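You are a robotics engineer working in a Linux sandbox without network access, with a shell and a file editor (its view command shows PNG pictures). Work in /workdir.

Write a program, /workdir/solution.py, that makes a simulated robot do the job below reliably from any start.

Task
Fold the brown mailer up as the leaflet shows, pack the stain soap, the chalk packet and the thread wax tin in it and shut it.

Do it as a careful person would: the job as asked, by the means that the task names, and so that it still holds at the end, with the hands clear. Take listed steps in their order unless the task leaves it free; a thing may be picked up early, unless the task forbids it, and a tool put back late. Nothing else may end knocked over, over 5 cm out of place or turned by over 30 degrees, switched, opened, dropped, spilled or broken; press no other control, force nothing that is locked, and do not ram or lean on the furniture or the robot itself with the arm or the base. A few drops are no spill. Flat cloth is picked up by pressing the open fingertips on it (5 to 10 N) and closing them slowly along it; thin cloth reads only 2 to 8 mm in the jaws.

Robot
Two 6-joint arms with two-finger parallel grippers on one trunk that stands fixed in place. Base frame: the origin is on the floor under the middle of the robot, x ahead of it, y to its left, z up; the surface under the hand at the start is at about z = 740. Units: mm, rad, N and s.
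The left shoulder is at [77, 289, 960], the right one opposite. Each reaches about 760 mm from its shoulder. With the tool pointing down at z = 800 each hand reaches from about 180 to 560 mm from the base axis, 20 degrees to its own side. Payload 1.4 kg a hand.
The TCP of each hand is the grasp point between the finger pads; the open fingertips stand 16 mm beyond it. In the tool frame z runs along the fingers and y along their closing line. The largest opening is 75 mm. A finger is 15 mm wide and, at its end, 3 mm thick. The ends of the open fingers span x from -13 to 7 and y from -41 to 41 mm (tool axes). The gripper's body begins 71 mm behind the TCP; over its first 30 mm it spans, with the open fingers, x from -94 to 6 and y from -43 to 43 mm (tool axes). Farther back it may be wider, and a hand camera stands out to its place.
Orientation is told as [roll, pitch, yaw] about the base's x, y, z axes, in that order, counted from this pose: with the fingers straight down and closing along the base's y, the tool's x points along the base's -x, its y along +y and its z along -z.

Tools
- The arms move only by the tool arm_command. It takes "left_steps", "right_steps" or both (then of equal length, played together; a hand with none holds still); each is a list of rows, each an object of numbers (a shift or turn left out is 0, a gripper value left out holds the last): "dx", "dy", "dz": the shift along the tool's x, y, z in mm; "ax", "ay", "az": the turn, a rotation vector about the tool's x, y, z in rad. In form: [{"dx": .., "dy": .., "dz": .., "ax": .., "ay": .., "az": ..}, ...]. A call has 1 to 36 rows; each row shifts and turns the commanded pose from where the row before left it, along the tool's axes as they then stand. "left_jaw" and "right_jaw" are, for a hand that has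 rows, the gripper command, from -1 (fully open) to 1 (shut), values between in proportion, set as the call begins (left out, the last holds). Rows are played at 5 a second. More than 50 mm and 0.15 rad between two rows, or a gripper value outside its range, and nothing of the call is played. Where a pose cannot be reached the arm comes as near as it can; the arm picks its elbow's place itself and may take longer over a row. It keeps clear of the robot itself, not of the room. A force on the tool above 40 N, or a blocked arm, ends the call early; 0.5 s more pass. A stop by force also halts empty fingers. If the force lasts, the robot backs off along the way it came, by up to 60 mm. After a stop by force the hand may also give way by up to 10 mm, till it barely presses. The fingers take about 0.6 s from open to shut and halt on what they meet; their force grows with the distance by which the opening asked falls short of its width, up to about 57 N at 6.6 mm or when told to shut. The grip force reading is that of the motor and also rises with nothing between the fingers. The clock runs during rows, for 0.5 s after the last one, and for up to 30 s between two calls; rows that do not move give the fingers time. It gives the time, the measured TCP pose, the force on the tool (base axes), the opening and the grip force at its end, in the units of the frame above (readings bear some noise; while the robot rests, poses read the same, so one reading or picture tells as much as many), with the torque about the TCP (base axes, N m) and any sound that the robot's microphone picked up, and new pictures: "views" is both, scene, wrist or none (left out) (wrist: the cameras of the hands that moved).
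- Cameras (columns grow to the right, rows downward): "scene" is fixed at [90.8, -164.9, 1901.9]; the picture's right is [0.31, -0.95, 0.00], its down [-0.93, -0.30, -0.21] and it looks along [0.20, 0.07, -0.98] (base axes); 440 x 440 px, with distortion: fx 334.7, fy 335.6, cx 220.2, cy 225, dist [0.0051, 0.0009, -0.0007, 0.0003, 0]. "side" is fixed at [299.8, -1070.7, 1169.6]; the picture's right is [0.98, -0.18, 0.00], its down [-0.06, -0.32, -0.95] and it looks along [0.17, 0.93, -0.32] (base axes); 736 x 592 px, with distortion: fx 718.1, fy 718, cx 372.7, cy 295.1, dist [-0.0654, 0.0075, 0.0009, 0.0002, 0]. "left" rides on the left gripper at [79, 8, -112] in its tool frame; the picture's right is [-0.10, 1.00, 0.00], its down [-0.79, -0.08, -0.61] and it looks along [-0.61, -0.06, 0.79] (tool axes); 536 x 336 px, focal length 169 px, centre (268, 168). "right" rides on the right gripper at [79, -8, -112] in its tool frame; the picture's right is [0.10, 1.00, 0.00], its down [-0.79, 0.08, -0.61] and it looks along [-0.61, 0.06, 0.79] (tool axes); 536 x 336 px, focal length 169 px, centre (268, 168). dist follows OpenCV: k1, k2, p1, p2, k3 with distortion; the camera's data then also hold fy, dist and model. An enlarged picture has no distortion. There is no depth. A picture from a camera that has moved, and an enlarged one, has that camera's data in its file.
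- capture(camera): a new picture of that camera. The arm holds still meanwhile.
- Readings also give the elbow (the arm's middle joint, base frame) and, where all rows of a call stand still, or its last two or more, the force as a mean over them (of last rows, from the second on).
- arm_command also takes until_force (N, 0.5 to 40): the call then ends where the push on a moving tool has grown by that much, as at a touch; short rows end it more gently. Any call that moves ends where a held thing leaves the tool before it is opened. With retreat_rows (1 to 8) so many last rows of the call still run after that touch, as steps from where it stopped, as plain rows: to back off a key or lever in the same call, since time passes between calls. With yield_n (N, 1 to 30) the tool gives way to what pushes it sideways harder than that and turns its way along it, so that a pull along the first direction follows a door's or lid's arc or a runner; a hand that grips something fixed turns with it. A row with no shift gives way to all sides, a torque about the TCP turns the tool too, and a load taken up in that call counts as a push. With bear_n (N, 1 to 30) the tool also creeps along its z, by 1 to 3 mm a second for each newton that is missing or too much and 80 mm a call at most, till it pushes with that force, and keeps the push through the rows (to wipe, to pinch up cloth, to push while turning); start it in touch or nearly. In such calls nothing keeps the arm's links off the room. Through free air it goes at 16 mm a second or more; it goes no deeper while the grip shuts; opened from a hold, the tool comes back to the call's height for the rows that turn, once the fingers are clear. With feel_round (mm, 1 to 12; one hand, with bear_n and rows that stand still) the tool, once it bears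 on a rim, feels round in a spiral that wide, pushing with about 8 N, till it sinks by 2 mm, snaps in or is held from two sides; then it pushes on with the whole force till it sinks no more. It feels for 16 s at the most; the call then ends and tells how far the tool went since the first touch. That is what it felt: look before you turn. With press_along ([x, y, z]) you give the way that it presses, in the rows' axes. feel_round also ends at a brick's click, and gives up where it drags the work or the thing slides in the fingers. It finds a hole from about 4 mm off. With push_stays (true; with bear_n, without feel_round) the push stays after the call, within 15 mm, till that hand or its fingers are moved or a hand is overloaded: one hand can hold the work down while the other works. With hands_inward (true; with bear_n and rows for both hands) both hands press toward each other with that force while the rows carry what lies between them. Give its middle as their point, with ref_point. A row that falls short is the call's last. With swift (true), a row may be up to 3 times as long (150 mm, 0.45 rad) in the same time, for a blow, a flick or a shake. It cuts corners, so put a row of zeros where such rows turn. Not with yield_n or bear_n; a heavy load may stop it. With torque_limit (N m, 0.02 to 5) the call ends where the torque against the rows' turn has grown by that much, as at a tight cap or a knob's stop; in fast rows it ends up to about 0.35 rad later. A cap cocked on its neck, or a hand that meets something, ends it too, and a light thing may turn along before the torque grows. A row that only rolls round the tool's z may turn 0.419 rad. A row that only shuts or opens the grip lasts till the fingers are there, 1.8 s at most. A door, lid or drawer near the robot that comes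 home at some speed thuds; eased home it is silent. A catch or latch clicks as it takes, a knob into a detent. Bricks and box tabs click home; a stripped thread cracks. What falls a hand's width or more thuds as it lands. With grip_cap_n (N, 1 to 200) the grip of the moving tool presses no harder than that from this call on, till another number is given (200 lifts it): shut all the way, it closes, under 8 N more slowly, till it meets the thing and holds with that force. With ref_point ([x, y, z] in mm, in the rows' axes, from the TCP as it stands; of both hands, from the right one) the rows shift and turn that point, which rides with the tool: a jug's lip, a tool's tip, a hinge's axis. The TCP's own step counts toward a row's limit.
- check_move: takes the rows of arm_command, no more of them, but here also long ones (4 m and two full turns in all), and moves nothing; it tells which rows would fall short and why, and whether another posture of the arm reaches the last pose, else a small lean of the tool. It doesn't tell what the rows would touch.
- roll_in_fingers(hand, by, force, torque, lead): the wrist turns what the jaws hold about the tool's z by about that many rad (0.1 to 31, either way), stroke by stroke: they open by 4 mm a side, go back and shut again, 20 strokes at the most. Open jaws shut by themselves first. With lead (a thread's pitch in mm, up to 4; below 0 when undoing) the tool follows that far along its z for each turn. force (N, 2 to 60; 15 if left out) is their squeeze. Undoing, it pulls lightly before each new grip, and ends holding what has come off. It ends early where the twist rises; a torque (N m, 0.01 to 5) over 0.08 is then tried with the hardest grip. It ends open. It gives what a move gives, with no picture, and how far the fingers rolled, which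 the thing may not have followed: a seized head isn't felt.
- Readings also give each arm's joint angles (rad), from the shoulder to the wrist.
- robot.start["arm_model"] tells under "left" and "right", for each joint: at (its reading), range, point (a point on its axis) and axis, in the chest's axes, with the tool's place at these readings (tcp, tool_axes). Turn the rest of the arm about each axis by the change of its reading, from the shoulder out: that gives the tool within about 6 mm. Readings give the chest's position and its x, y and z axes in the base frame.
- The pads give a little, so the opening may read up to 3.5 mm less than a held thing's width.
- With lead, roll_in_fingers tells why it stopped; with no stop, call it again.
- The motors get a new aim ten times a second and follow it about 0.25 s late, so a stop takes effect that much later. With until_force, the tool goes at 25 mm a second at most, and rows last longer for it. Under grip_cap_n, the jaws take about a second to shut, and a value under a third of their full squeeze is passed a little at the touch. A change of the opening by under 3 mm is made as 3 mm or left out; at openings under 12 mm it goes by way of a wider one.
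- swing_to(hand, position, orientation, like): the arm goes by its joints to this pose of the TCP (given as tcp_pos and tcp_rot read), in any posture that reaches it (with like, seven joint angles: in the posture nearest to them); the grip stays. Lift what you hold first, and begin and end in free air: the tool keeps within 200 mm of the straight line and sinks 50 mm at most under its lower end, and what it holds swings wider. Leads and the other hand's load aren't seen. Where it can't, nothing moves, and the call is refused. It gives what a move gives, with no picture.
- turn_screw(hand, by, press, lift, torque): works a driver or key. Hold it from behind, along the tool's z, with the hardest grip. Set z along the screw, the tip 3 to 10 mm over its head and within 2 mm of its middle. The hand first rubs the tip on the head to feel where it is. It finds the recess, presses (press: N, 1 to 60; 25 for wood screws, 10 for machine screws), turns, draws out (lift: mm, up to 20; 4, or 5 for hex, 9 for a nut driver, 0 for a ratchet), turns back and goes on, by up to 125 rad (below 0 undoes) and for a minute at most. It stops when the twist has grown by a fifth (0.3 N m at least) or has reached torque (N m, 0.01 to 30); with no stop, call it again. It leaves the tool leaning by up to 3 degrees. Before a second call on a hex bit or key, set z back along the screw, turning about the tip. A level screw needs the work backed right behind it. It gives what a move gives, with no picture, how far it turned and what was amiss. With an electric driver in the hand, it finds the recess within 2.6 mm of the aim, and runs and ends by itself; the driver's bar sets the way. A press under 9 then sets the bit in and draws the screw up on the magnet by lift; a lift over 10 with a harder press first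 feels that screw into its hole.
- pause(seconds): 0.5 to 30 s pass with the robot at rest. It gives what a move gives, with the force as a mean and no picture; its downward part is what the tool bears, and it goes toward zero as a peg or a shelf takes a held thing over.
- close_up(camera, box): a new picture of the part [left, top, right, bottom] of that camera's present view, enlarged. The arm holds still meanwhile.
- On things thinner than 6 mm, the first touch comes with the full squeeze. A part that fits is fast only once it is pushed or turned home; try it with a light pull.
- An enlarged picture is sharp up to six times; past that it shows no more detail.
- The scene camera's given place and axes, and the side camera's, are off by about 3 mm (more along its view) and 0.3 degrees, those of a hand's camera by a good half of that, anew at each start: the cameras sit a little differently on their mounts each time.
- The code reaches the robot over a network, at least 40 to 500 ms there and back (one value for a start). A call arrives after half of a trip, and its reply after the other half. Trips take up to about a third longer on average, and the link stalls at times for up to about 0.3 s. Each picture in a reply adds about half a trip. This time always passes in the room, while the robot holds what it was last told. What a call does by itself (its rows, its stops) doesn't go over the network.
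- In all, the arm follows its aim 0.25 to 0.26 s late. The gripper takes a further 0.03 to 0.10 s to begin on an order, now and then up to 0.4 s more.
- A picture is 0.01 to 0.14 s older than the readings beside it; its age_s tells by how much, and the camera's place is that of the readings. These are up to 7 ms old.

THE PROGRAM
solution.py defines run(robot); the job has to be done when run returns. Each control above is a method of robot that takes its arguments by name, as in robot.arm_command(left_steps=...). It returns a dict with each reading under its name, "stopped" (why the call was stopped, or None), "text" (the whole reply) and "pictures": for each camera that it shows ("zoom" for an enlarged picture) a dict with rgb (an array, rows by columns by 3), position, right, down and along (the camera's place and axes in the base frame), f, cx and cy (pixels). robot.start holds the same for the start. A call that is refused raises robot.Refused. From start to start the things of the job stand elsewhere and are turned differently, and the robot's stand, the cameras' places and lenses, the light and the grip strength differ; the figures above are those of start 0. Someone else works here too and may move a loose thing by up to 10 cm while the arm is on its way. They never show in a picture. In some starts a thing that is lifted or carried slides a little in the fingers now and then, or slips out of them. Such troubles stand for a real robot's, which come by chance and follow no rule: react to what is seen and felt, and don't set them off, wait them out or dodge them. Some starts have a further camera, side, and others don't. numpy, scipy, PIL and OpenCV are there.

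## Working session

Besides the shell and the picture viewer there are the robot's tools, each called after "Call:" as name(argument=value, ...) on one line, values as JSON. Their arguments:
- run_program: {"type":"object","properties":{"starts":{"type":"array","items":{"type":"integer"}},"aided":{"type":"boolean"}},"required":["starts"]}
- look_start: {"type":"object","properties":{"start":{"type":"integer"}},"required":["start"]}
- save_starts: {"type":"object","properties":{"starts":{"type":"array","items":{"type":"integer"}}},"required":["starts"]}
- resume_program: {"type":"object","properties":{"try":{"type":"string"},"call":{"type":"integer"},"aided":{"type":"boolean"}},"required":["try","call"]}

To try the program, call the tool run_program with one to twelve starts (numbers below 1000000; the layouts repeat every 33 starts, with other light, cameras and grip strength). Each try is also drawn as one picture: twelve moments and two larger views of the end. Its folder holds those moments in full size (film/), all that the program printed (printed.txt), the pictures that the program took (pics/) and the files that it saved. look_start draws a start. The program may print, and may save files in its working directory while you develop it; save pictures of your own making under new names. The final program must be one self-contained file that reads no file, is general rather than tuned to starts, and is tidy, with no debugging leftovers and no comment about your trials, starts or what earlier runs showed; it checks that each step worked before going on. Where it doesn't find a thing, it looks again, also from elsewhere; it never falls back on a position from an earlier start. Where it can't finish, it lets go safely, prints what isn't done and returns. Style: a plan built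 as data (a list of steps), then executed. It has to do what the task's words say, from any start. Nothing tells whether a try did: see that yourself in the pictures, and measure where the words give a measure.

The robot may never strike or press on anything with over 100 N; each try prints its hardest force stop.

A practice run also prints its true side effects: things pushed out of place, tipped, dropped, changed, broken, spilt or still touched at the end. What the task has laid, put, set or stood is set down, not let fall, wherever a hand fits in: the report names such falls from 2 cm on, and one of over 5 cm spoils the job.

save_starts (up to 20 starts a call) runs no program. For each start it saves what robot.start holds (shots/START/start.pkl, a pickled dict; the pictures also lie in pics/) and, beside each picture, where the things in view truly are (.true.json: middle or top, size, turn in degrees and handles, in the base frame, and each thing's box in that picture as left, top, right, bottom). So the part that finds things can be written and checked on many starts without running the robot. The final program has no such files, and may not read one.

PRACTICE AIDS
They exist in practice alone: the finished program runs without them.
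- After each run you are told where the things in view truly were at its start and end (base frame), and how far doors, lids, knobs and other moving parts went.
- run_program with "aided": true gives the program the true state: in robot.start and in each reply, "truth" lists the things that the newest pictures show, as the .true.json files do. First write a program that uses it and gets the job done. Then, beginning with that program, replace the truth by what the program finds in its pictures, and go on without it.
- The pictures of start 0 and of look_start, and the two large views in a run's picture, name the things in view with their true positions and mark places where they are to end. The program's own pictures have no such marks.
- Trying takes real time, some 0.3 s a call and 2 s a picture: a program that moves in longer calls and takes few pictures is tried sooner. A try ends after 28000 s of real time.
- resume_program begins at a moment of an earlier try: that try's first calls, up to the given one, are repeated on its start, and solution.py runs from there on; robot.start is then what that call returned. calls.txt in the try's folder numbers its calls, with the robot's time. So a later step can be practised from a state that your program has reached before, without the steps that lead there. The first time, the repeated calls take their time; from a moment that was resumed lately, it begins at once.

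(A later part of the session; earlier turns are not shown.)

```bash
cd /workdir; mkdir -p v; python3 -c "
import pickle,cv2,numpy as np
ims=[]
for s in range(12):
    d=pickle.load(open(f'shots/{s}/start.pkl','rb'))
    im=d['pictures']['scene']['rgb'][:,:,::-1]
    im=cv2.resize(im,(480,480))
    cv2.putText(im,str(s),(5,25),0,1,(0,0,255),2)
    ims.append(im)
cv2.imwrite('v/a.png',np.vstack([np.hstack(ims[i*4:i*4+4]) for i in range(3)]))
d=pickle.load(open(f'shots/0/start.pkl','rb'))
cv2.imwrite('v/b.png',cv2.resize(d['pictures']['side']['rgb'][:,:,::-1],None,fx=2,fy=2,interpolation=cv2.INTER_CUBIC))
"
```

```text
(no output)
```

View /workdir/v/a.png

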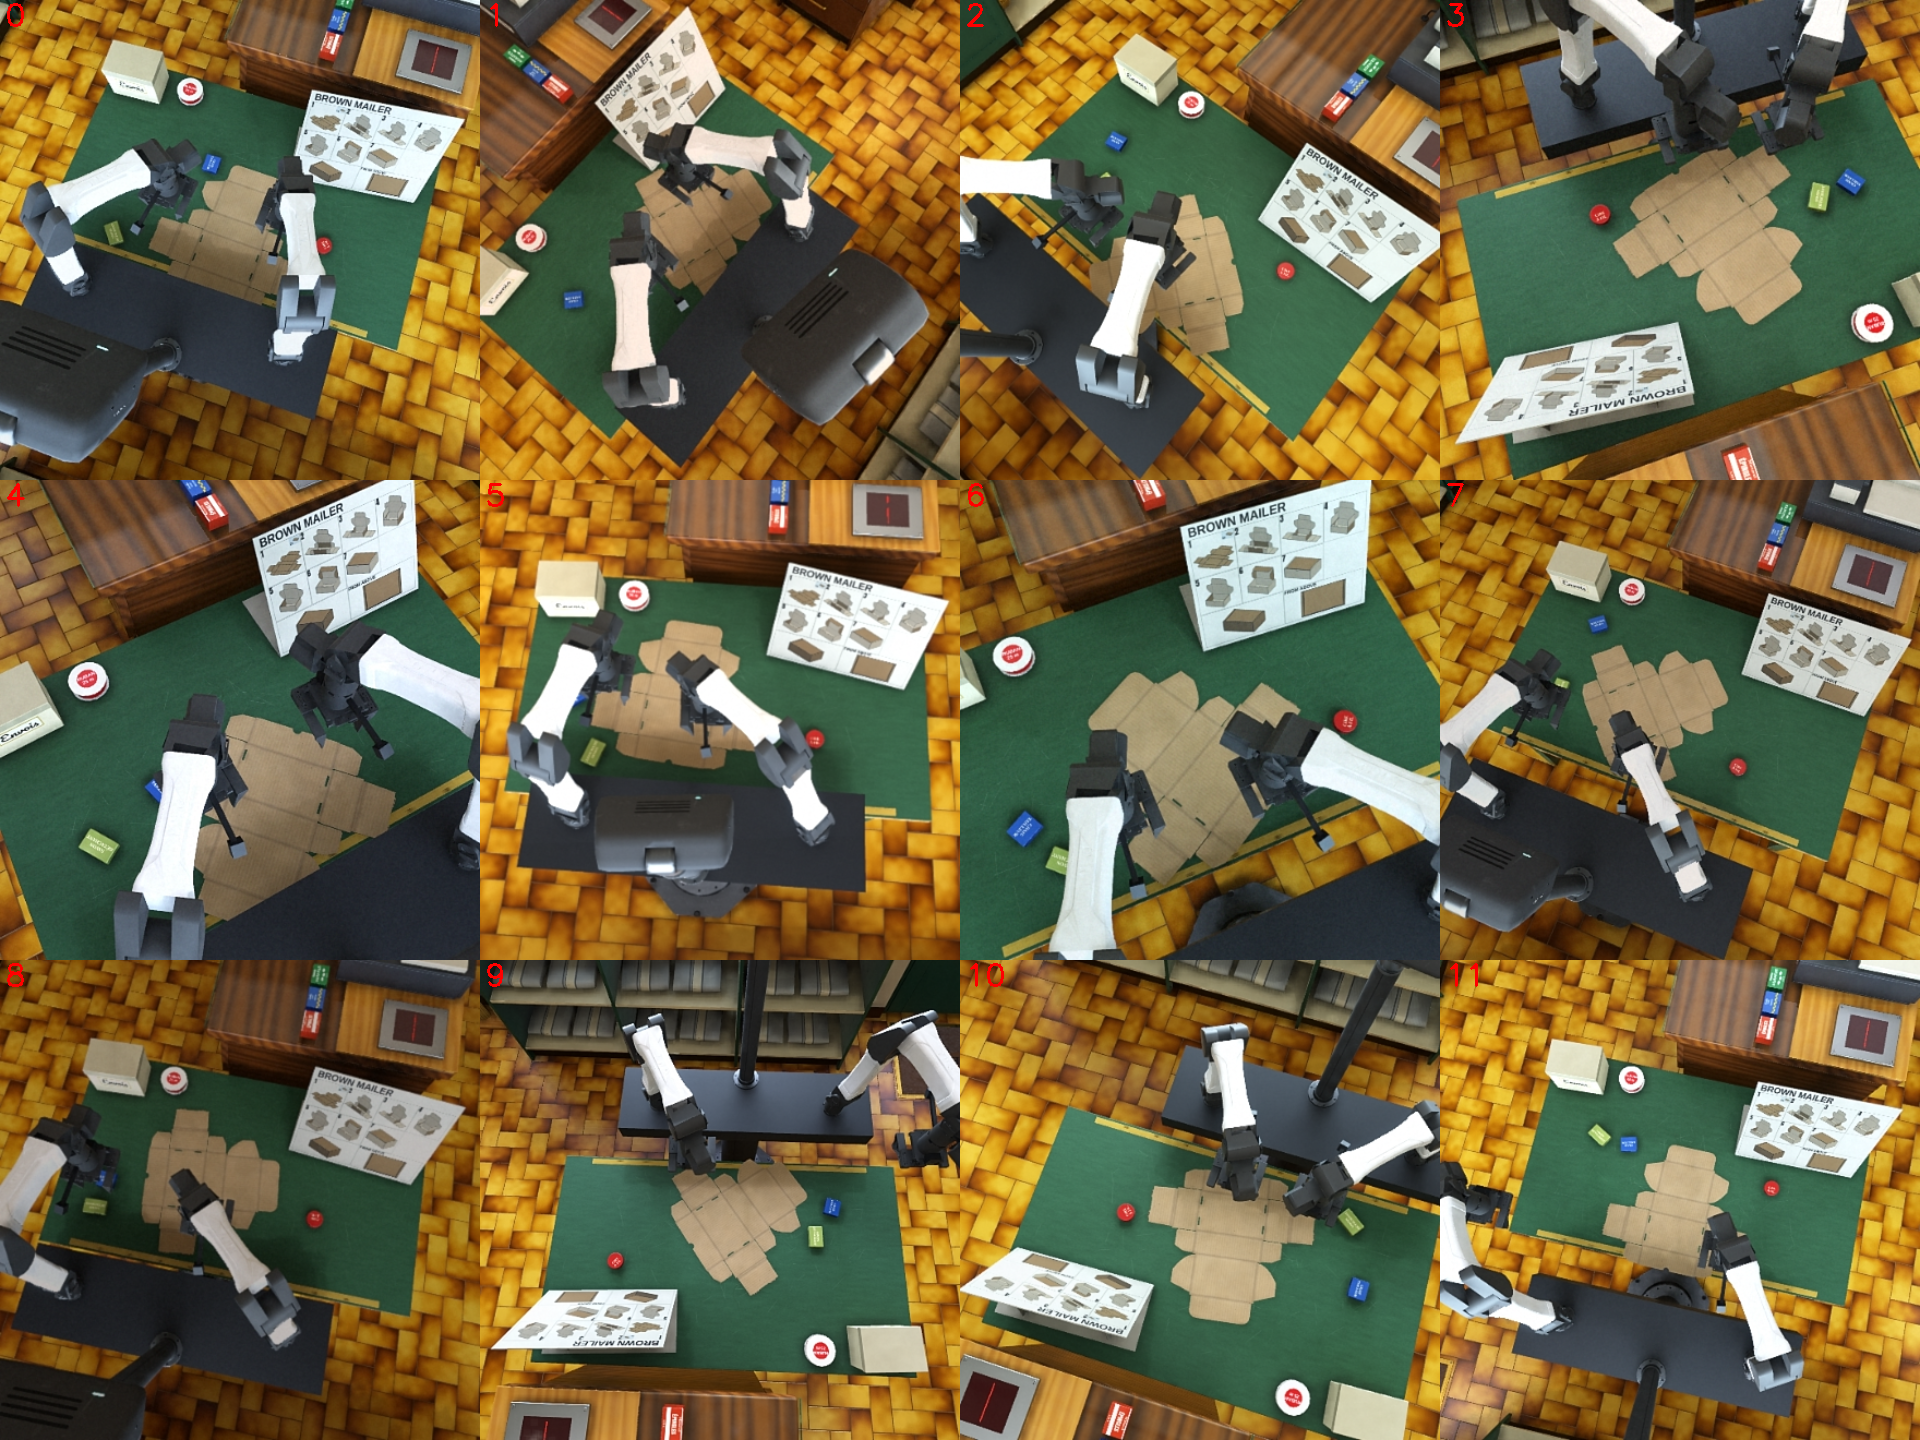

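View /workdir/v/b.png

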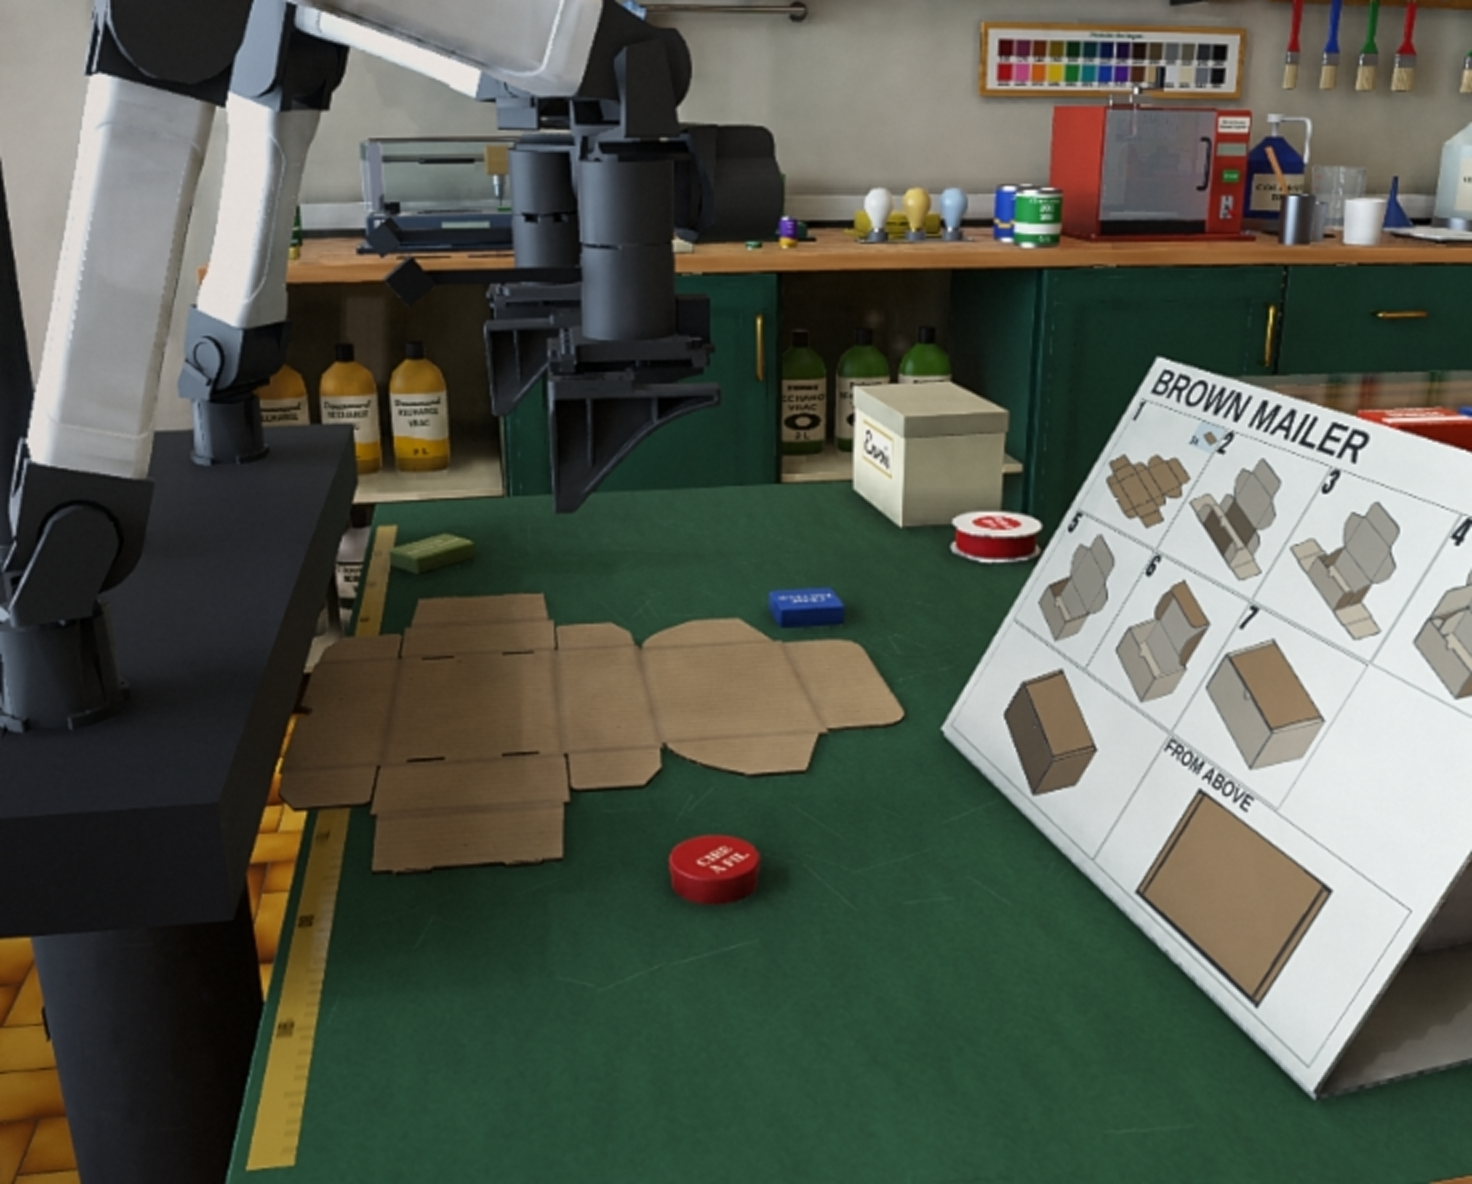

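```bash
cd /workdir; cat > solution.py <<'E'
import numpy as np
def run(robot):
    print(robot.start['truth'])
    r=robot.close_up(camera='side',box=[520,170,736,380])
    print(r['text'])
    print({k:v for k,v in r['pictures']['zoom'].items() if k!='rgb'}, r['pictures']['zoom']['rgb'].shape)
    robot.close_up(camera='side',box=[480,250,680,420])
    robot.close_up(camera='side',box=[230,120,380,270])
    robot.close_up(camera='scene',box=[270,75,435,195])
    r=robot.arm_command(left_steps=[dict(dy=40,dx=5)]*8,right_steps=[dict(dy=-40,dx=5)]*8,views='both')
    print(r['text'])
    print(r.keys())
    print(r['truth'])
    robot.close_up(camera='scene',box=[130,130,290,290])
    robot.close_up(camera='side',box=[130,280,300,450])
    robot.close_up(camera='side',box=[280,280,460,420])
E
```

```text
(no output)
```

Call:
run_program(starts=[0], aided=true)

```text
start 0: the program ran to its end; ended at 3 s after 8 calls; force stops 0; side effects: none; picture: runs/002_start0/film.png
truly, at the start (base frame, mm): brown mailer middle [279.0, -58.0, 741.0], turned -91.0 degrees; stain soap middle [239.0, 310.0, 749.0], turned 39.0 degrees; brown mailer inside top [283.0, -59.0, 743.0], turned -91.0 degrees; chalk packet middle [567.0, 89.0, 748.0], turned -180.0 degrees; thread wax tin middle [414.0, -346.0, 748.0], turned 39.0 degrees; brown mailer right back ear middle [371.0, -188.0, 741.0], turned to 0.0 degrees (shut 90.0, open 0.0); brown mailer left wall top middle [284.0, 117.0, 741.0], turned to 0.0 degrees (shut 90.0, open 0.0); brown mailer left inner wall middle [285.0, 155.0, 741.0], turned to 0.0 degrees (shut 90.0, open 0.0); brown mailer left outer wall middle [283.0, 80.0, 741.0], turned to 0.0 degrees (shut 90.0, open 0.0); brown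 mailer right outer wall middle [276.0, -196.0, 741.0], turned to 0.0 degrees (shut 90.0, open 0.0); brown mailer left back ear middle [377.0, 67.0, 741.0], turned to 0.0 degrees (shut 90.0, open 0.0); brown mailer right wall top middle [275.0, -234.0, 741.0], turned to 0.0 degrees (shut 90.0, open 0.0); brown mailer right inner wall middle [274.0, -271.0, 741.0], turned to 0.0 degrees (shut 90.0, open 0.0); brown mailer right lid wing middle [467.0, -181.0, 741.0], turned to 0.0 degrees (shut 90.0, open 0.0); brown mailer back wall middle [375.0, -61.0, 741.0], turned to -0.0 degrees (shut 90.0, open 0.0); brown mailer left front ear middle [188.0, 71.0, 741.0], turned to -0.0 degrees (shut 90.0, open 0.0)
truly, at the end (base frame, mm): brown mailer middle [279.0, -58.0, 741.0], turned -91.0 degrees; stain soap middle [239.0, 310.0, 749.0], turned 39.0 degrees; brown mailer inside top [283.0, -59.0, 743.0], turned -91.0 degrees; chalk packet middle [567.0, 89.0, 748.0], turned -180.0 degrees; thread wax tin middle [414.0, -346.0, 748.0], turned 39.0 degrees; brown mailer right inner wall middle [274.0, -271.0, 741.0], turned to 0.0 degrees (shut 90.0, open 0.0); brown mailer right wall top middle [275.0, -234.0, 741.0], turned to 0.0 degrees (shut 90.0, open 0.0); brown mailer left inner wall middle [285.0, 155.0, 741.0], turned to 0.0 degrees (shut 90.0, open 0.0); brown mailer right outer wall middle [276.0, -196.0, 741.0], turned to 0.0 degrees (shut 90.0, open 0.0); brown mailer left wall top middle [284.0, 117.0, 741.0], turned to 0.0 degrees (shut 90.0, open 0.0); brown mailer right back ear middle [371.0, -188.0, 741.0], turned to 0.0 degrees (shut 90.0, open 0.0); brown mailer right front ear middle [181.0, -184.0, 741.0], turned to -0.0 degrees (shut 90.0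, open 0.0); brown mailer left outer wall middle [283.0, 80.0, 741.0], turned to 0.0 degrees (shut 90.0, open 0.0); brown mailer right lid wing middle [467.0, -181.0, 741.0], turned to 0.0 degrees (shut 90.0, open 0.0); brown mailer left front ear middle [188.0, 71.0, 741.0], turned to -0.0 degrees (shut 90.0, open 0.0); brown mailer left back ear middle [377.0, 67.0, 741.0], turned to 0.0 degrees (shut 90.0, open 0.0)
truly, parts that move: brown mailer right back ear turns from 90 (shut) to 0 (open) degrees: 0 at the start, 0 to 0 on the way, 0 at the end; brown mailer left wall top turns from 90 (shut) to 0 (open) degrees: 0 at the start, 0 to 0 on the way, 0 at the end; brown mailer left inner wall turns from 90 (shut) to 0 (open) degrees: 0 at the start, 0 to 0 on the way, 0 at the end; brown mailer left outer wall turns from 90 (shut) to 0 (open) degrees: 0 at the start, 0 to 0 on the way, 0 at the end; brown mailer right outer wall turns from 90 (shut) to 0 (open) degrees: 0 at the start, 0 to 0 on the way, 0 at the end; brown mailer left back ear turns from 90 (shut) to 0 (open) degrees: 0 at the start, 0 to 0 on the way, 0 at the end; brown mailer right wall top turns from 90 (shut) to 0 (open) degrees: 0 at the start, 0 to 0 on the way, 0 at the end; brown mailer right inner wall turns from 90 (shut) to 0 (open) degrees: 0 at the start, 0 to 0 on the way, 0 at the end
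 757.0]}, {'name': 'thread wax tin', 'centre': [414.0, -346.0, 748.0], 'size': [52.0, 52.0, 17.0], 'yaw': 39.0, 'tilt': 0, 'foot_top_z': [740.0, 757.0]}, {'name': 'brown mailer right inner wall', 'centre': [274.0, -271.0, 741.0], 'handles': [[273.0, -298.0, 741.0]], 'moves': 'turns', 'axis': [-1.0, 0.03, 0.0], 'pivot': [275.0, -237.0, 741.0], 'now': 0.0, 'shut_open': [90.0, 0.0]}, {'name': 'brown mailer right wall top', 'centre': [275.0, -234.0, 741.0], 'moves': 'turns', 'axis': [-1.0, 0.03, 0.0], 'pivot': [275.0, -231.0, 741.0], 'now': 0.0, 'shut_open': [90.0, 0.0]}, {'name': 'brown mailer left inner wall', 'centre': [285.0, 155.0, 741.0], 'handles': [[285.0, 181.0, 741.0]], 'moves': 'turns', 'axis': [1.0, -0.03, 0.0], 'pivot': [284.0, 121.0, 741.0], 'now': 0.0, 'shut_open': [90.0, 0.0]}, {'name': 'brown mailer right outer wall', 'centre': [276.0, -196.0, 741.0], 'moves': 'turns', 'axis': [-1.0, 0.03, 0.0], 'pivot': [277.0, -162.0, 741.0], 'now': 0.0, 'shut_open': [90.0, 0.0]}, {'name': 'brown mailer left wall top', 'centre': [284.0, 117.0, 741.0], 'moves': 'turns', 'axis': [1.0, -0.03, 0.0], 'pivot': [284.0, 114.0, 741.0], 'now': 0.0, 'shut_open': [90.0, 0.0]}, {'name': 'brown mailer right back ear', 'centre': [371.0, -188.0, 741.0], 'handles': [[366.0, -210.0, 741.0]], 'moves': 'turns', 'axis': [-1.0, 0.03, 0.0], 'pivot': [374.0, -161.0, 741.0], 'now': 0.0, 'shut_open': [90.0, 0.0]}, {'name': 'brown mailer right front ear', 'centre': [181.0, -184.0, 741.0], 'handles': [[185.0, -205.0, 741.0]], 'moves': 'turns', 'axis': [-1.0, 0.03, 0.0], 'pivot': [180.0, -156.0, 741.0], 'now': -0.0, 'shut_open': [90.0, 0.0]}, {'name': 'brown mailer left outer wall', 'centre': [283.0, 80.0, 741.0], 'moves': 'turns', 'axis': [1.0, -0.03, 0.0], 'pivot': [282.0, 45.0, 741.0], 'now': 0.0,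 'shut_open': [90.0, 0.0]}, {'name': 'brown mailer right lid wing', 'centre': [467.0, -181.0, 741.0], 'handles': [[479.0, -208.0, 741.0]], 'moves': 'turns', 'axis': [-1.0, 0.03, 0.0], 'pivot': [466.0, -155.0, 741.0], 'now': 0.0, 'shut_open': [90.0, 0.0]}, {'name': 'brown mailer left front ear', 'centre': [188.0, 71.0, 741.0], 'handles': [[192.0, 93.0, 741.0]], 'moves': 'turns', 'axis': [1.0, -0.03, 0.0], 'pivot': [185.0, 44.0, 741.0], 'now': -0.0, 'shut_open': [90.0, 0.0]}, {'name': 'brown mailer left back ear', 'centre': [377.0, 67.0, 741.0], 'handles': [[374.0, 89.0, 741.0]], 'moves': 'turns', 'axis': [1.0, -0.03, 0.0], 'pivot': [379.0, 39.0, 741.0], 'now': 0.0, 'shut_open': [90.0, 0.0]}]
```

```bash
cd /workdir; ls -R runs/002_start0; cut -c1-600 runs/002_start0/printed.txt; cat runs/002_start0/calls.txt
```

```text
runs/002_start0:
calls.txt
film
film.png
pics
printed.txt
solution.py

runs/002_start0/film:
00_0s.png
01_0s.png
02_0s.png
03_3s.png
04_3s.png
05_3s.png
06_3s.png
07_3s.png
08_3s.png
09_3s.png
10_3s.png
11_3s.png

runs/002_start0/pics:
000_left.json
000_left.png
000_right.json
000_right.png
000_scene.json
000_scene.png
000_side.json
000_side.png
001_zoom.json
001_zoom.png
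002_zoom.json
002_zoom.png
003_zoom.json
003_zoom.png
004_zoom.json
004_zoom.png
005_left.json
005_left.png
005_right.json
005_right.png
005_scene.json
005_scene.png
006_zoom.json
006_zoom.png
007_zoom.json
007_zoom.png
008_zoom.json
008_zoom.png
[{'name': 'brown mailer', 'centre': [279.0, -58.0, 741.0], 'size': [206.0, 123.0, 3.0], 'yaw': -91.0, 'tilt': 0, 'foot_top_z': [740.0, 743.0]}, {'name': 'stain soap', 'centre': [239.0, 310.0, 749.0], 'size': [72.0, 46.0, 18.0], 'yaw': 39.0, 'tilt': 0, 'foot_top_z': [740.0, 758.0]}, {'name': 'brown mailer inside', 'top': [283.0, -59.0, 743.0], 'size': [162.0, 96.0], 'yaw': -91.0}, {'name': 'chalk packet', 'centre': [567.0, 89.0, 748.0], 'size': [56.0, 50.0, 17.0], 'yaw': -180.0, 'tilt': 0, 'foot_top_z': [740.0, 757.0]}, {'name': 'thread wax tin', 'centre': [414.0, -346.0, 748.0], 'size': [52.0,
2.75 times; it has an f, cx and cy of its own
{'position': array([  299.8, -1070.7,  1169.6]), 'right': array([ 0.9836, -0.1803,  0.    ]), 'down': array([-0.0585, -0.3193, -0.9459]), 'along': array([ 0.1705,  0.9304, -0.3246]), 'f': 1976.1, 'cx': -330.0, 'cy': 351.4, 'age_s': 0.101} (589, 736, 3)
time: 2.7
left_tcp_pos: [270.6, 432.8, 948.3]
left_tcp_rot: [0.005, 0.009, 0.023]
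left_wrist_force: [-3.5, -1.2, -2.2]
left_torque: [-0.05, 0.04, 0.05]
left_grip_width: 74.9
left_grip_force: 0.0
left_joint angles: [-0.478, 0.072, 0.0, 1.878, 1.196, 1.58, -0.456]
left_elbow: [94.9, 318.1, 1223.1]
right_tcp_pos: [304.2, -505.4, 945.4]
right_tcp_rot: [-0.002, -0.001, -0.024]
right_wrist_force: [-4.3, 2.0, -2.3]
right_torque: [0.01, -0.05, -0.05]
right_grip_width: 74.9
right_grip_force: 0.1
right_joint angles: [-0.621, 0.319, 0.0, 1.59, 1.229, 1.571, -0.597]
right_elbow: [144.0, -360.0, 1211.0]
left joints allow a turn about the tool's z of: [1.571, -2.793]
right joints allow a turn about the tool's z of: [2.793, -1.396]
chest position: [0.0, 0.1, 960.2]
chest axes: [[1.0, 0.0, 0.0], [0.0, 1.0, 0.0], [0.0, 0.0, 1.0]]
dict_keys(['stopped', 'text', 'time', 'left_tcp_pos', 'left_tcp_rot', 'left_wrist_force', 'left_torque', 'left_grip_width', 'left_grip_force', 'left_joint angles', 'left_elbow', 'right_tcp_pos', 'right_tcp_rot', 'right_wrist_force', 'right_torque', 'right_grip_width', 'right_grip_force', 'right_joint angles', 'right_elbow', "left joints allow a turn about the tool's z of", "right joints allow a turn about the tool's z of", 'chest position', 'chest axes', 'truth', 'pictures'])
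[{'name': 'brown mailer', 'centre': [279.0, -58.0, 741.0], 'size': [206.0, 123.0, 3.0], 'yaw': -91.0, 'tilt': 0, 'foot_top_z': [740.0, 743.0]}, {'name': 'stain soap', 'centre': [239.0, 310.0, 749.0], 'size': [72.0, 46.0, 18.0], 'yaw': 39.0, 'tilt': 0, 'foot_top_z': [740.0, 758.0]}, {'name': 'brown mailer inside', 'top': [283.0, -59.0, 743.0], 'size': [162.0, 96.0], 'yaw': -91.0}, {'name': 'chalk packet', 'centre': [567.0, 89.0, 748.0], 'size': [56.0, 50.0, 17.0], 'yaw': -180.0, 'tilt': 0, 'foot_top_z': [740.0, 757.0]}, {'name': 'thread wax tin', 'centre': [414.0, -346.0, 748.0], 'size': [52.0,
1 0.1 s close_up
2 0.2 s close_up
3 0.3 s close_up
4 0.5 s close_up
5 2.7 s arm_command
6 2.9 s close_up
7 3.0 s close_up
8 3.2 s close_up
```

View /workdir/runs/002_start0/pics/001_zoom.png

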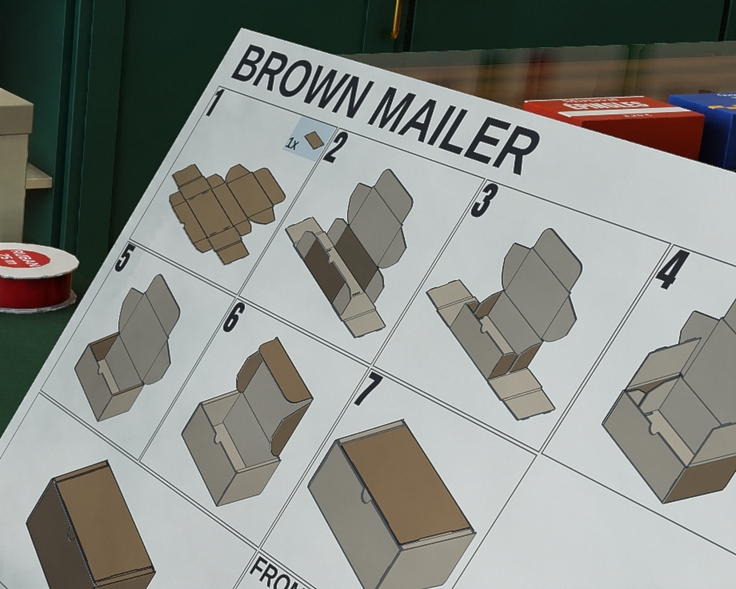

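View /workdir/runs/002_start0/pics/004_zoom.png

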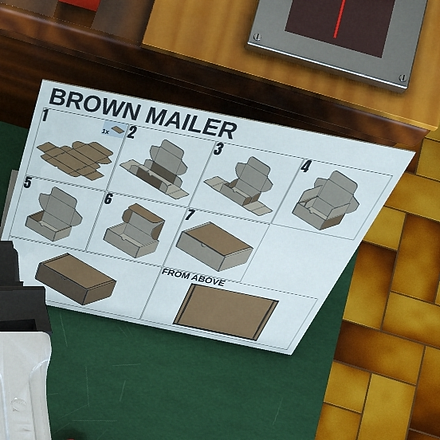

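View /workdir/runs/002_start0/pics/006_zoom.png

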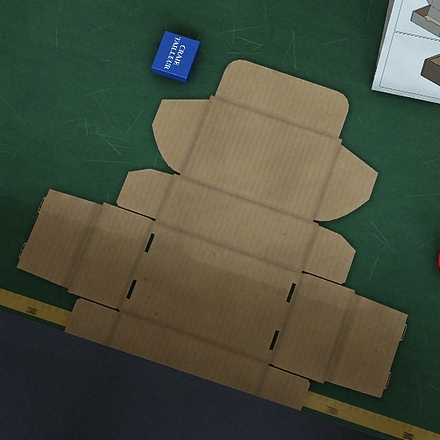

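View /workdir/runs/002_start0/pics/003_zoom.png

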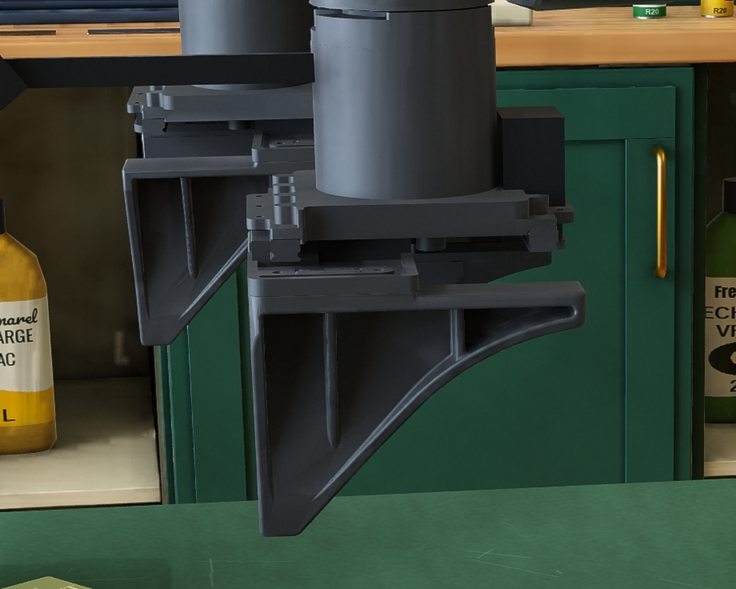

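View /workdir/runs/002_start0/pics/007_zoom.png

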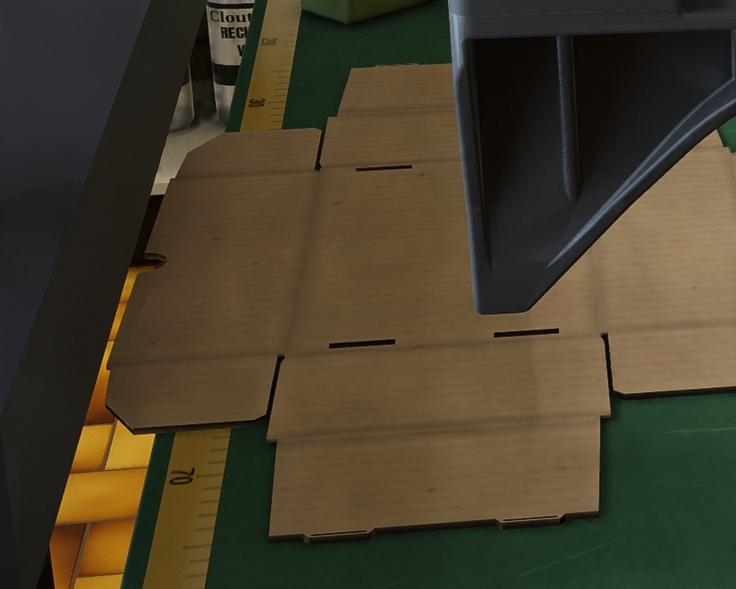

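View /workdir/runs/002_start0/film.png

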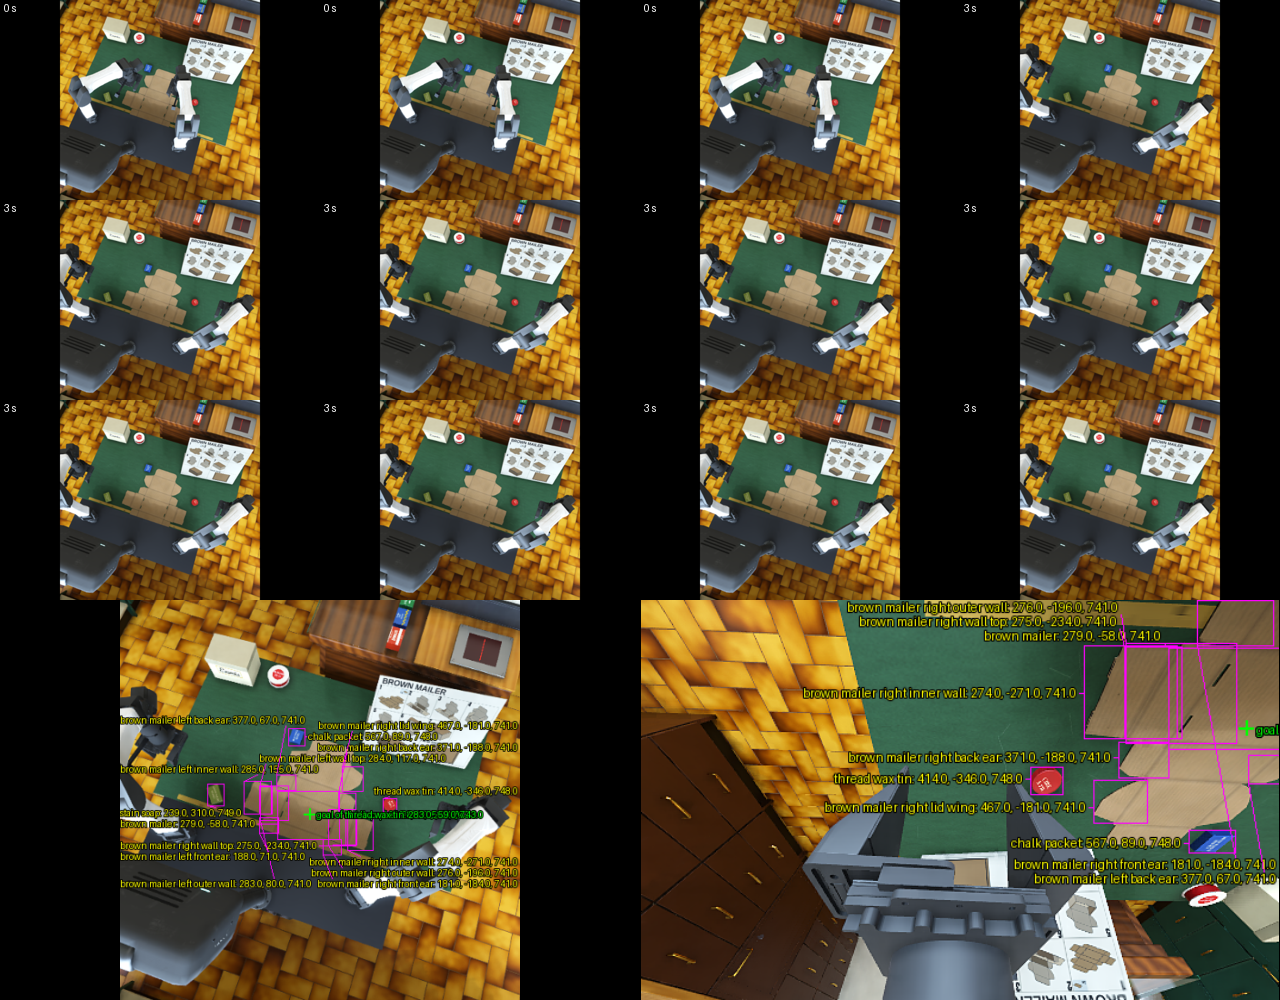

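```bash
cd /workdir; cat > /tmp/geo.py <<'E'
import pickle,json,glob,os,sys,numpy as np,collections
A=collections.defaultdict(list)
for s in sorted(int(x) for x in os.listdir('shots')):
    T={}
    for f in glob.glob(f'shots/{s}/pics/*.true.json'):
        for t in json.load(open(f))['things']: T[t['name']]=t
    m=T['brown mailer']; c=np.array(m['centre']); a=np.radians(m['yaw'])
    best=None
    R=np.array([[np.cos(a),-np.sin(a),0],[np.sin(a),np.cos(a),0],[0,0,1]])
    for n,t in T.items():
        if 'moves' in t:
            for k in ['centre','pivot']: A[n,k].append(R.T@(np.array(t[k])-c))
            A[n,'axis'].append(R.T@np.array(t['axis']))
            for h in t.get('handles',[]): A[n,'handle'].append(R.T@(np.array(h)-c))
            A[n,'so'].append(t['shut_open'])
for k in sorted(A): print(k,len(A[k]),np.round(np.mean(A[k],0),1),np.round(np.std(A[k],0),1))
E
python3 /tmp/geo.py
cat > solution.py <<'E'
import numpy as np
def run(robot):
    r=robot.arm_command(left_steps=[dict(dy=40,dx=5)]*8,right_steps=[dict(dy=-40,dx=5)]*8)
    for b in ([210,10,290,90],[260,5,340,85],[310,0,390,80],[210,60,290,140],[270,50,380,160]):
        robot.close_up(camera='scene',box=b)
    robot.close_up(camera='scene',box=[100,140,340,380])
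    for b in ([110,150,190,230],[160,145,240,225],[110,210,190,290],[230,150,310,230],[240,200,320,280],[200,260,280,340],[140,290,220,370],[180,210,260,290]):
        robot.close_up(camera='scene',box=b)
E
```

```text
('brown mailer back wall', 'axis') 19 [1. 0. 0.] [0. 0. 0.]
('brown mailer back wall', 'centre') 19 [ 0.  96.2  0. ] [0.6 0.4 0. ]
('brown mailer back wall', 'pivot') 19 [ 0.  61.6  0. ] [0.6 0.4 0. ]
('brown mailer back wall', 'so') 19 [90.  0.] [0. 0.]
('brown mailer front wall', 'axis') 15 [-1. -0.  0.] [0. 0. 0.]
('brown mailer front wall', 'centre') 15 [ -0.2 -95.9   0. ] [0.6 0.4 0. ]
('brown mailer front wall', 'pivot') 15 [ -0.1 -61.5   0. ] [0.4 0.4 0. ]
('brown mailer front wall', 'so') 15 [90.  0.] [0. 0.]
('brown mailer left back ear', 'axis') 15 [0. 1. 0.] [0. 0. 0.]
('brown mailer left back ear', 'centre') 15 [-127.7   94.7    0. ] [0.7 0.8 0. ]
('brown mailer left back ear', 'handle') 15 [-149.4   90.7    0. ] [0.5 0.9 0. ]
('brown mailer left back ear', 'pivot') 15 [-100.    96.9    0. ] [0.7 0.7 0. ]
('brown mailer left back ear', 'so') 15 [90.  0.] [0. 0.]
('brown mailer left front ear', 'axis') 18 [0. 1. 0.] [0. 0. 0.]
('brown mailer left front ear', 'centre') 18 [-127.7  -94.5    0. ] [0.6 0.9 0. ]
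('brown mailer left front ear', 'handle') 18 [-149.6  -90.5    0. ] [0.6 0.8 0. ]
('brown mailer left front ear', 'pivot') 18 [-100.1  -96.5    0. ] [0.7 0.5 0. ]
('brown mailer left front ear', 'so') 18 [90.  0.] [0. 0.]
('brown mailer left inner wall', 'axis') 16 [0. 1. 0.] [0. 0. 0.]
('brown mailer left inner wall', 'centre') 16 [-2.132e+02  2.000e-01  0.000e+00] [0.4 1.2 0. ]
('brown mailer left inner wall', 'handle') 16 [-2.395e+02  2.000e-01  0.000e+00] [0.4 1.1 0. ]
('brown mailer left inner wall', 'pivot') 16 [-179.2    0.2    0. ] [0.4 0.9 0. ]
('brown mailer left inner wall', 'so') 16 [90.  0.] [0. 0.]
('brown mailer left lid wing', 'axis') 10 [-0.  1.  0.] [0. 0. 0.]
('brown mailer left lid wing', 'centre') 10 [-118.3  190.9    0. ] [0.9 0.5 0. ]
('brown mailer left lid wing', 'handle') 10 [-144.4  203.2    0. ] [1.  0.7 0. ]
('brown mailer left lid wing', 'pivot') 10 [-92.4 188.7   0. ] [0.9 0.5 0. ]
('brown mailer left lid wing', 'so') 10 [90.  0.] [0. 0.]
('brown mailer left outer wall', 'axis') 19 [0. 1. 0.] [0. 0. 0.]
('brown mailer left outer wall', 'centre') 19 [-1.382e+02  1.000e-01  0.000e+00] [0.4 0.9 0. ]
('brown mailer left outer wall', 'pivot') 19 [-103.4    0.     0. ] [0.3 0.7 0. ]
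('brown mailer left outer wall', 'so') 19 [90.  0.] [0. 0.]
('brown mailer left wall top', 'axis') 17 [0. 1. 0.] [0. 0. 0.]
('brown mailer left wall top', 'centre') 17 [-175.9    0.2    0. ] [0.6 1.  0. ]
('brown mailer left wall top', 'pivot') 17 [-172.4    0.2    0. ] [0.5 0.9 0. ]
('brown mailer left wall top', 'so') 17 [90.  0.] [0. 0.]
('brown mailer lid', 'axis') 10 [1. 0. 0.] [0. 0. 0.]
('brown mailer lid', 'centre') 10 [ -0.3 190.4   0. ] [1.  0.3 0. ]
('brown mailer lid', 'pivot') 10 [ -0.3 130.6   0. ] [0.9 0.5 0. ]
('brown mailer lid', 'so') 10 [90.  0.] [0. 0.]
('brown mailer right back ear', 'axis') 15 [-0. -1.  0.] [0. 0. 0.]
('brown mailer right back ear', 'centre') 15 [127.6  94.5   0. ] [0.6 0.5 0. ]
('brown mailer right back ear', 'handle') 15 [149.5  90.5   0. ] [0.7 0.8 0. ]
('brown mailer right back ear', 'pivot') 15 [99.9 96.5  0. ] [0.6 0.6 0. ]
('brown mailer right back ear', 'so') 15 [90.  0.] [0. 0.]
('brown mailer right front ear', 'axis') 12 [ 0. -1.  0.] [0. 0. 0.]
('brown mailer right front ear', 'centre') 12 [127.4 -94.8   0. ] [0.6 0.6 0. ]
('brown mailer right front ear', 'handle') 12 [149.3 -91.    0. ] [0.5 1.  0. ]
('brown mailer right front ear', 'pivot') 12 [ 99.7 -97.    0. ] [0.6 0.6 0. ]
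('brown mailer right front ear', 'so') 12 [90.  0.] [0. 0.]
('brown mailer right inner wall', 'axis') 7 [-0. -1.  0.] [0. 0. 0.]
('brown mailer right inner wall', 'centre') 7 [213.3  -0.7   0. ] [0.3 0.9 0. ]
('brown mailer right inner wall', 'handle') 7 [239.6  -1.    0. ] [0.4 1.1 0. ]
('brown mailer right inner wall', 'pivot') 7 [179.1  -0.7   0. ] [0.2 0.8 0. ]
('brown mailer right inner wall', 'so') 7 [90.  0.] [0. 0.]
('brown mailer right lid wing', 'axis') 12 [-0. -1.  0.] [0. 0. 0.]
('brown mailer right lid wing', 'centre') 12 [118.1 190.9   0. ] [1.1 0.7 0. ]
('brown mailer right lid wing', 'handle') 12 [144.1 203.2   0. ] [1.3 0.9 0. ]
('brown mailer right lid wing', 'pivot') 12 [ 92.  188.7   0. ] [1.1 0.5 0. ]
('brown mailer right lid wing', 'so') 12 [90.  0.] [0. 0.]
('brown mailer right outer wall', 'axis') 14 [-0. -1.  0.] [0. 0. 0.]
('brown mailer right outer wall', 'centre') 14 [138.   -0.3   0. ] [0.4 0.8 0. ]
('brown mailer right outer wall', 'pivot') 14 [ 1.033e+02 -1.000e-01  0.000e+00] [0.4 0.7 0. ]
('brown mailer right outer wall', 'so') 14 [90.  0.] [0. 0.]
('brown mailer right wall top', 'axis') 12 [-0. -1.  0.] [0. 0. 0.]
('brown mailer right wall top', 'centre') 12 [176.   -0.5   0. ] [0.4 1.  0. ]
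('brown mailer right wall top', 'pivot') 12 [172.3  -0.5   0. ] [0.4 0.8 0. ]
('brown mailer right wall top', 'so') 12 [90.  0.] [0. 0.]
('brown mailer tuck flap', 'axis') 8 [1. 0. 0.] [0. 0. 0.]
('brown mailer tuck flap', 'centre') 8 [ -0.3 281.4   0. ] [1.4 0.3 0. ]
('brown mailer tuck flap', 'handle') 8 [  0.  304.4   0. ] [1.6 0.3 0. ]
('brown mailer tuck flap', 'pivot') 8 [-2.0e-01  2.5e+02  0.0e+00] [1.3 0.3 0. ]
('brown mailer tuck flap', 'so') 8 [90.  0.] [0. 0.]
```

Call:
run_program(starts=[6])

```text
start 6: the program ran to its end; ended at 7 s after 15 calls; force stops 0; side effects: none; picture: runs/003_start6/film.png
truly, at the start (base frame, mm): brown mailer middle [452.0, -28.0, 741.0], turned -61.0 degrees; stain soap middle [403.0, 330.0, 749.0], turned 48.0 degrees; brown mailer inside top [455.0, -26.0, 743.0], turned -61.0 degrees; chalk packet middle [502.0, 390.0, 748.0], turned 120.0 degrees; thread wax tin middle [458.0, -347.0, 748.0], turned -39.0 degrees; brown mailer left inner wall middle [348.0, 158.0, 741.0], turned to 0.0 degrees (shut 90.0, open 0.0); brown mailer front wall middle [368.0, -75.0, 741.0], turned to 0.0 degrees (shut 90.0, open 0.0); brown mailer left wall top middle [366.0, 125.0, 741.0], turned to 0.0 degrees (shut 90.0, open 0.0); brown mailer left outer wall middle [384.0, 92.0, 741.0], turned to 0.0 degrees (shut 90.0, open 0.0); brown mailer left back ear middle [472.0, 129.0, 741.0], turned to 0.0 degrees (shut 90.0, open 0.0); brown mailer left front ear middle [307.0, 37.0, 741.0], turned to -0.0 degrees (shut 90.0, open 0.0); brown mailer right front ear middle [432.0, -186.0, 741.0], turned to -0.0 degrees (shut 90.0, open 0.0); brown mailer left lid wing middle [561.0, 168.0, 741.0], turned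 to 0.0 degrees (shut 90.0, open 0.0); brown mailer right outer wall middle [519.0, -149.0, 741.0], turned to 0.0 degrees (shut 90.0, open 0.0); brown mailer right wall top middle [538.0, -182.0, 741.0], turned to 0.0 degrees (shut 90.0, open 0.0); brown mailer back wall middle [536.0, 19.0, 741.0], turned to -0.0 degrees (shut 90.0, open 0.0)
truly, at the end (base frame, mm): brown mailer middle [452.0, -28.0, 741.0], turned -61.0 degrees; stain soap middle [403.0, 330.0, 749.0], turned 48.0 degrees; brown mailer inside top [455.0, -26.0, 743.0], turned -61.0 degrees; chalk packet middle [502.0, 390.0, 748.0], turned 120.0 degrees; thread wax tin middle [458.0, -347.0, 748.0], turned -39.0 degrees; brown mailer right front ear middle [432.0, -186.0, 741.0], turned to -0.0 degrees (shut 90.0, open 0.0); brown mailer left inner wall middle [348.0, 158.0, 741.0], turned to 0.0 degrees (shut 90.0, open 0.0); brown mailer right inner wall middle [556.0, -214.0, 741.0], turned to 0.0 degrees (shut 90.0, open 0.0); brown mailer right wall top middle [538.0, -182.0, 741.0], turned to 0.0 degrees (shut 90.0, open 0.0); brown mailer front wall middle [368.0, -75.0, 741.0], turned to 0.0 degrees (shut 90.0, open 0.0); brown mailer right outer wall middle [519.0, -149.0, 741.0], turned to 0.0 degrees (shut 90.0, open 0.0); brown mailer left wall top middle [366.0, 125.0, 741.0], turned to 0.0 degrees (shut 90.0, open 0.0); brown mailer left back ear middle [472.0, 129.0, 741.0], turned to 0.0 degrees (shut 90.0, open 0.0); brown mailer left outer wall middle [384.0, 92.0, 741.0], turned to 0.0 degrees (shut 90.0, open 0.0); brown mailer left lid wing middle [561.0, 168.0, 741.0], turned to 0.0 degrees (shut 90.0, open 0.0)
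truly, parts that move: brown mailer left inner wall turns from 90 (shut) to 0 (open) degrees: 0 at the start, 0 to 0 on the way, 0 at the end; brown mailer front wall turns from 90 (shut) to 0 (open) degrees: 0 at the start, 0 to 0 on the way, 0 at the end; brown mailer left wall top turns from 90 (shut) to 0 (open) degrees: 0 at the start, 0 to 0 on the way, 0 at the end; brown mailer left outer wall turns from 90 (shut) to 0 (open) degrees: 0 at the start, 0 to 0 on the way, 0 at the end; brown mailer left back ear turns from 90 (shut) to 0 (open) degrees: 0 at the start, 0 to 0 on the way, 0 at the end; brown mailer left front ear turns from 90 (shut) to 0 (open) degrees: -0 at the start, -0 to -0 on the way, -0 at the end; brown mailer right front ear turns from 90 (shut) to 0 (open) degrees: -0 at the start, -0 to -0 on the way, -0 at the end; brown mailer left lid wing turns from 90 (shut) to 0 (open) degrees: 0 at the start, 0 to 0 on the way, 0 at the end
```

```bash
cd /workdir; cat > mont.py <<'E'
import sys,cv2,numpy as np
def mont(files,out,cols=3,h=440,labels=None):
    ims=[]
    for i,f in enumerate(files):
        im=cv2.imread(f) if isinstance(f,str) else f
        im=cv2.resize(im,(int(im.shape[1]*h/im.shape[0]),h),interpolation=cv2.INTER_AREA if im.shape[0]>h else cv2.INTER_CUBIC)
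        lab=labels[i] if labels else (f.split('/')[-1][:-4] if isinstance(f,str) else str(i))
        cv2.putText(im,lab,(3,16),0,.55,(0,255,255),1,cv2.LINE_AA)
        ims.append(im)
    rows=[np.hstack(ims[i:i+cols]) for i in range(0,len(ims),cols)]
    W=max(r.shape[1] for r in rows)
    cv2.imwrite(out,np.vstack([np.pad(r,((0,0),(0,W-r.shape[1]),(0,0))) for r in rows]))
if __name__=='__main__':
    mont(sys.argv[4:],sys.argv[1],int(sys.argv[2]),int(sys.argv[3]))
E
ls runs/003_start6/pics; P=runs/003_start6/pics; python3 mont.py v/a.png 3 440 $P/00[1-6]_zoom.png;  python3 mont.py v/b.png 4 400 $P/00[7-9]_zoom.png $P/01*zoom.png
```

```text
000_left.json
000_left.png
000_right.json
000_right.png
000_scene.json
000_scene.png
000_side.json
000_side.png
002_zoom.json
002_zoom.png
003_zoom.json
003_zoom.png
004_zoom.json
004_zoom.png
005_zoom.json
005_zoom.png
006_zoom.json
006_zoom.png
007_zoom.json
007_zoom.png
008_zoom.json
008_zoom.png
009_zoom.json
009_zoom.png
010_zoom.json
010_zoom.png
011_zoom.json
011_zoom.png
013_zoom.json
013_zoom.png
014_zoom.json
014_zoom.png
015_zoom.json
015_zoom.png
016_zoom.json
016_zoom.png
```

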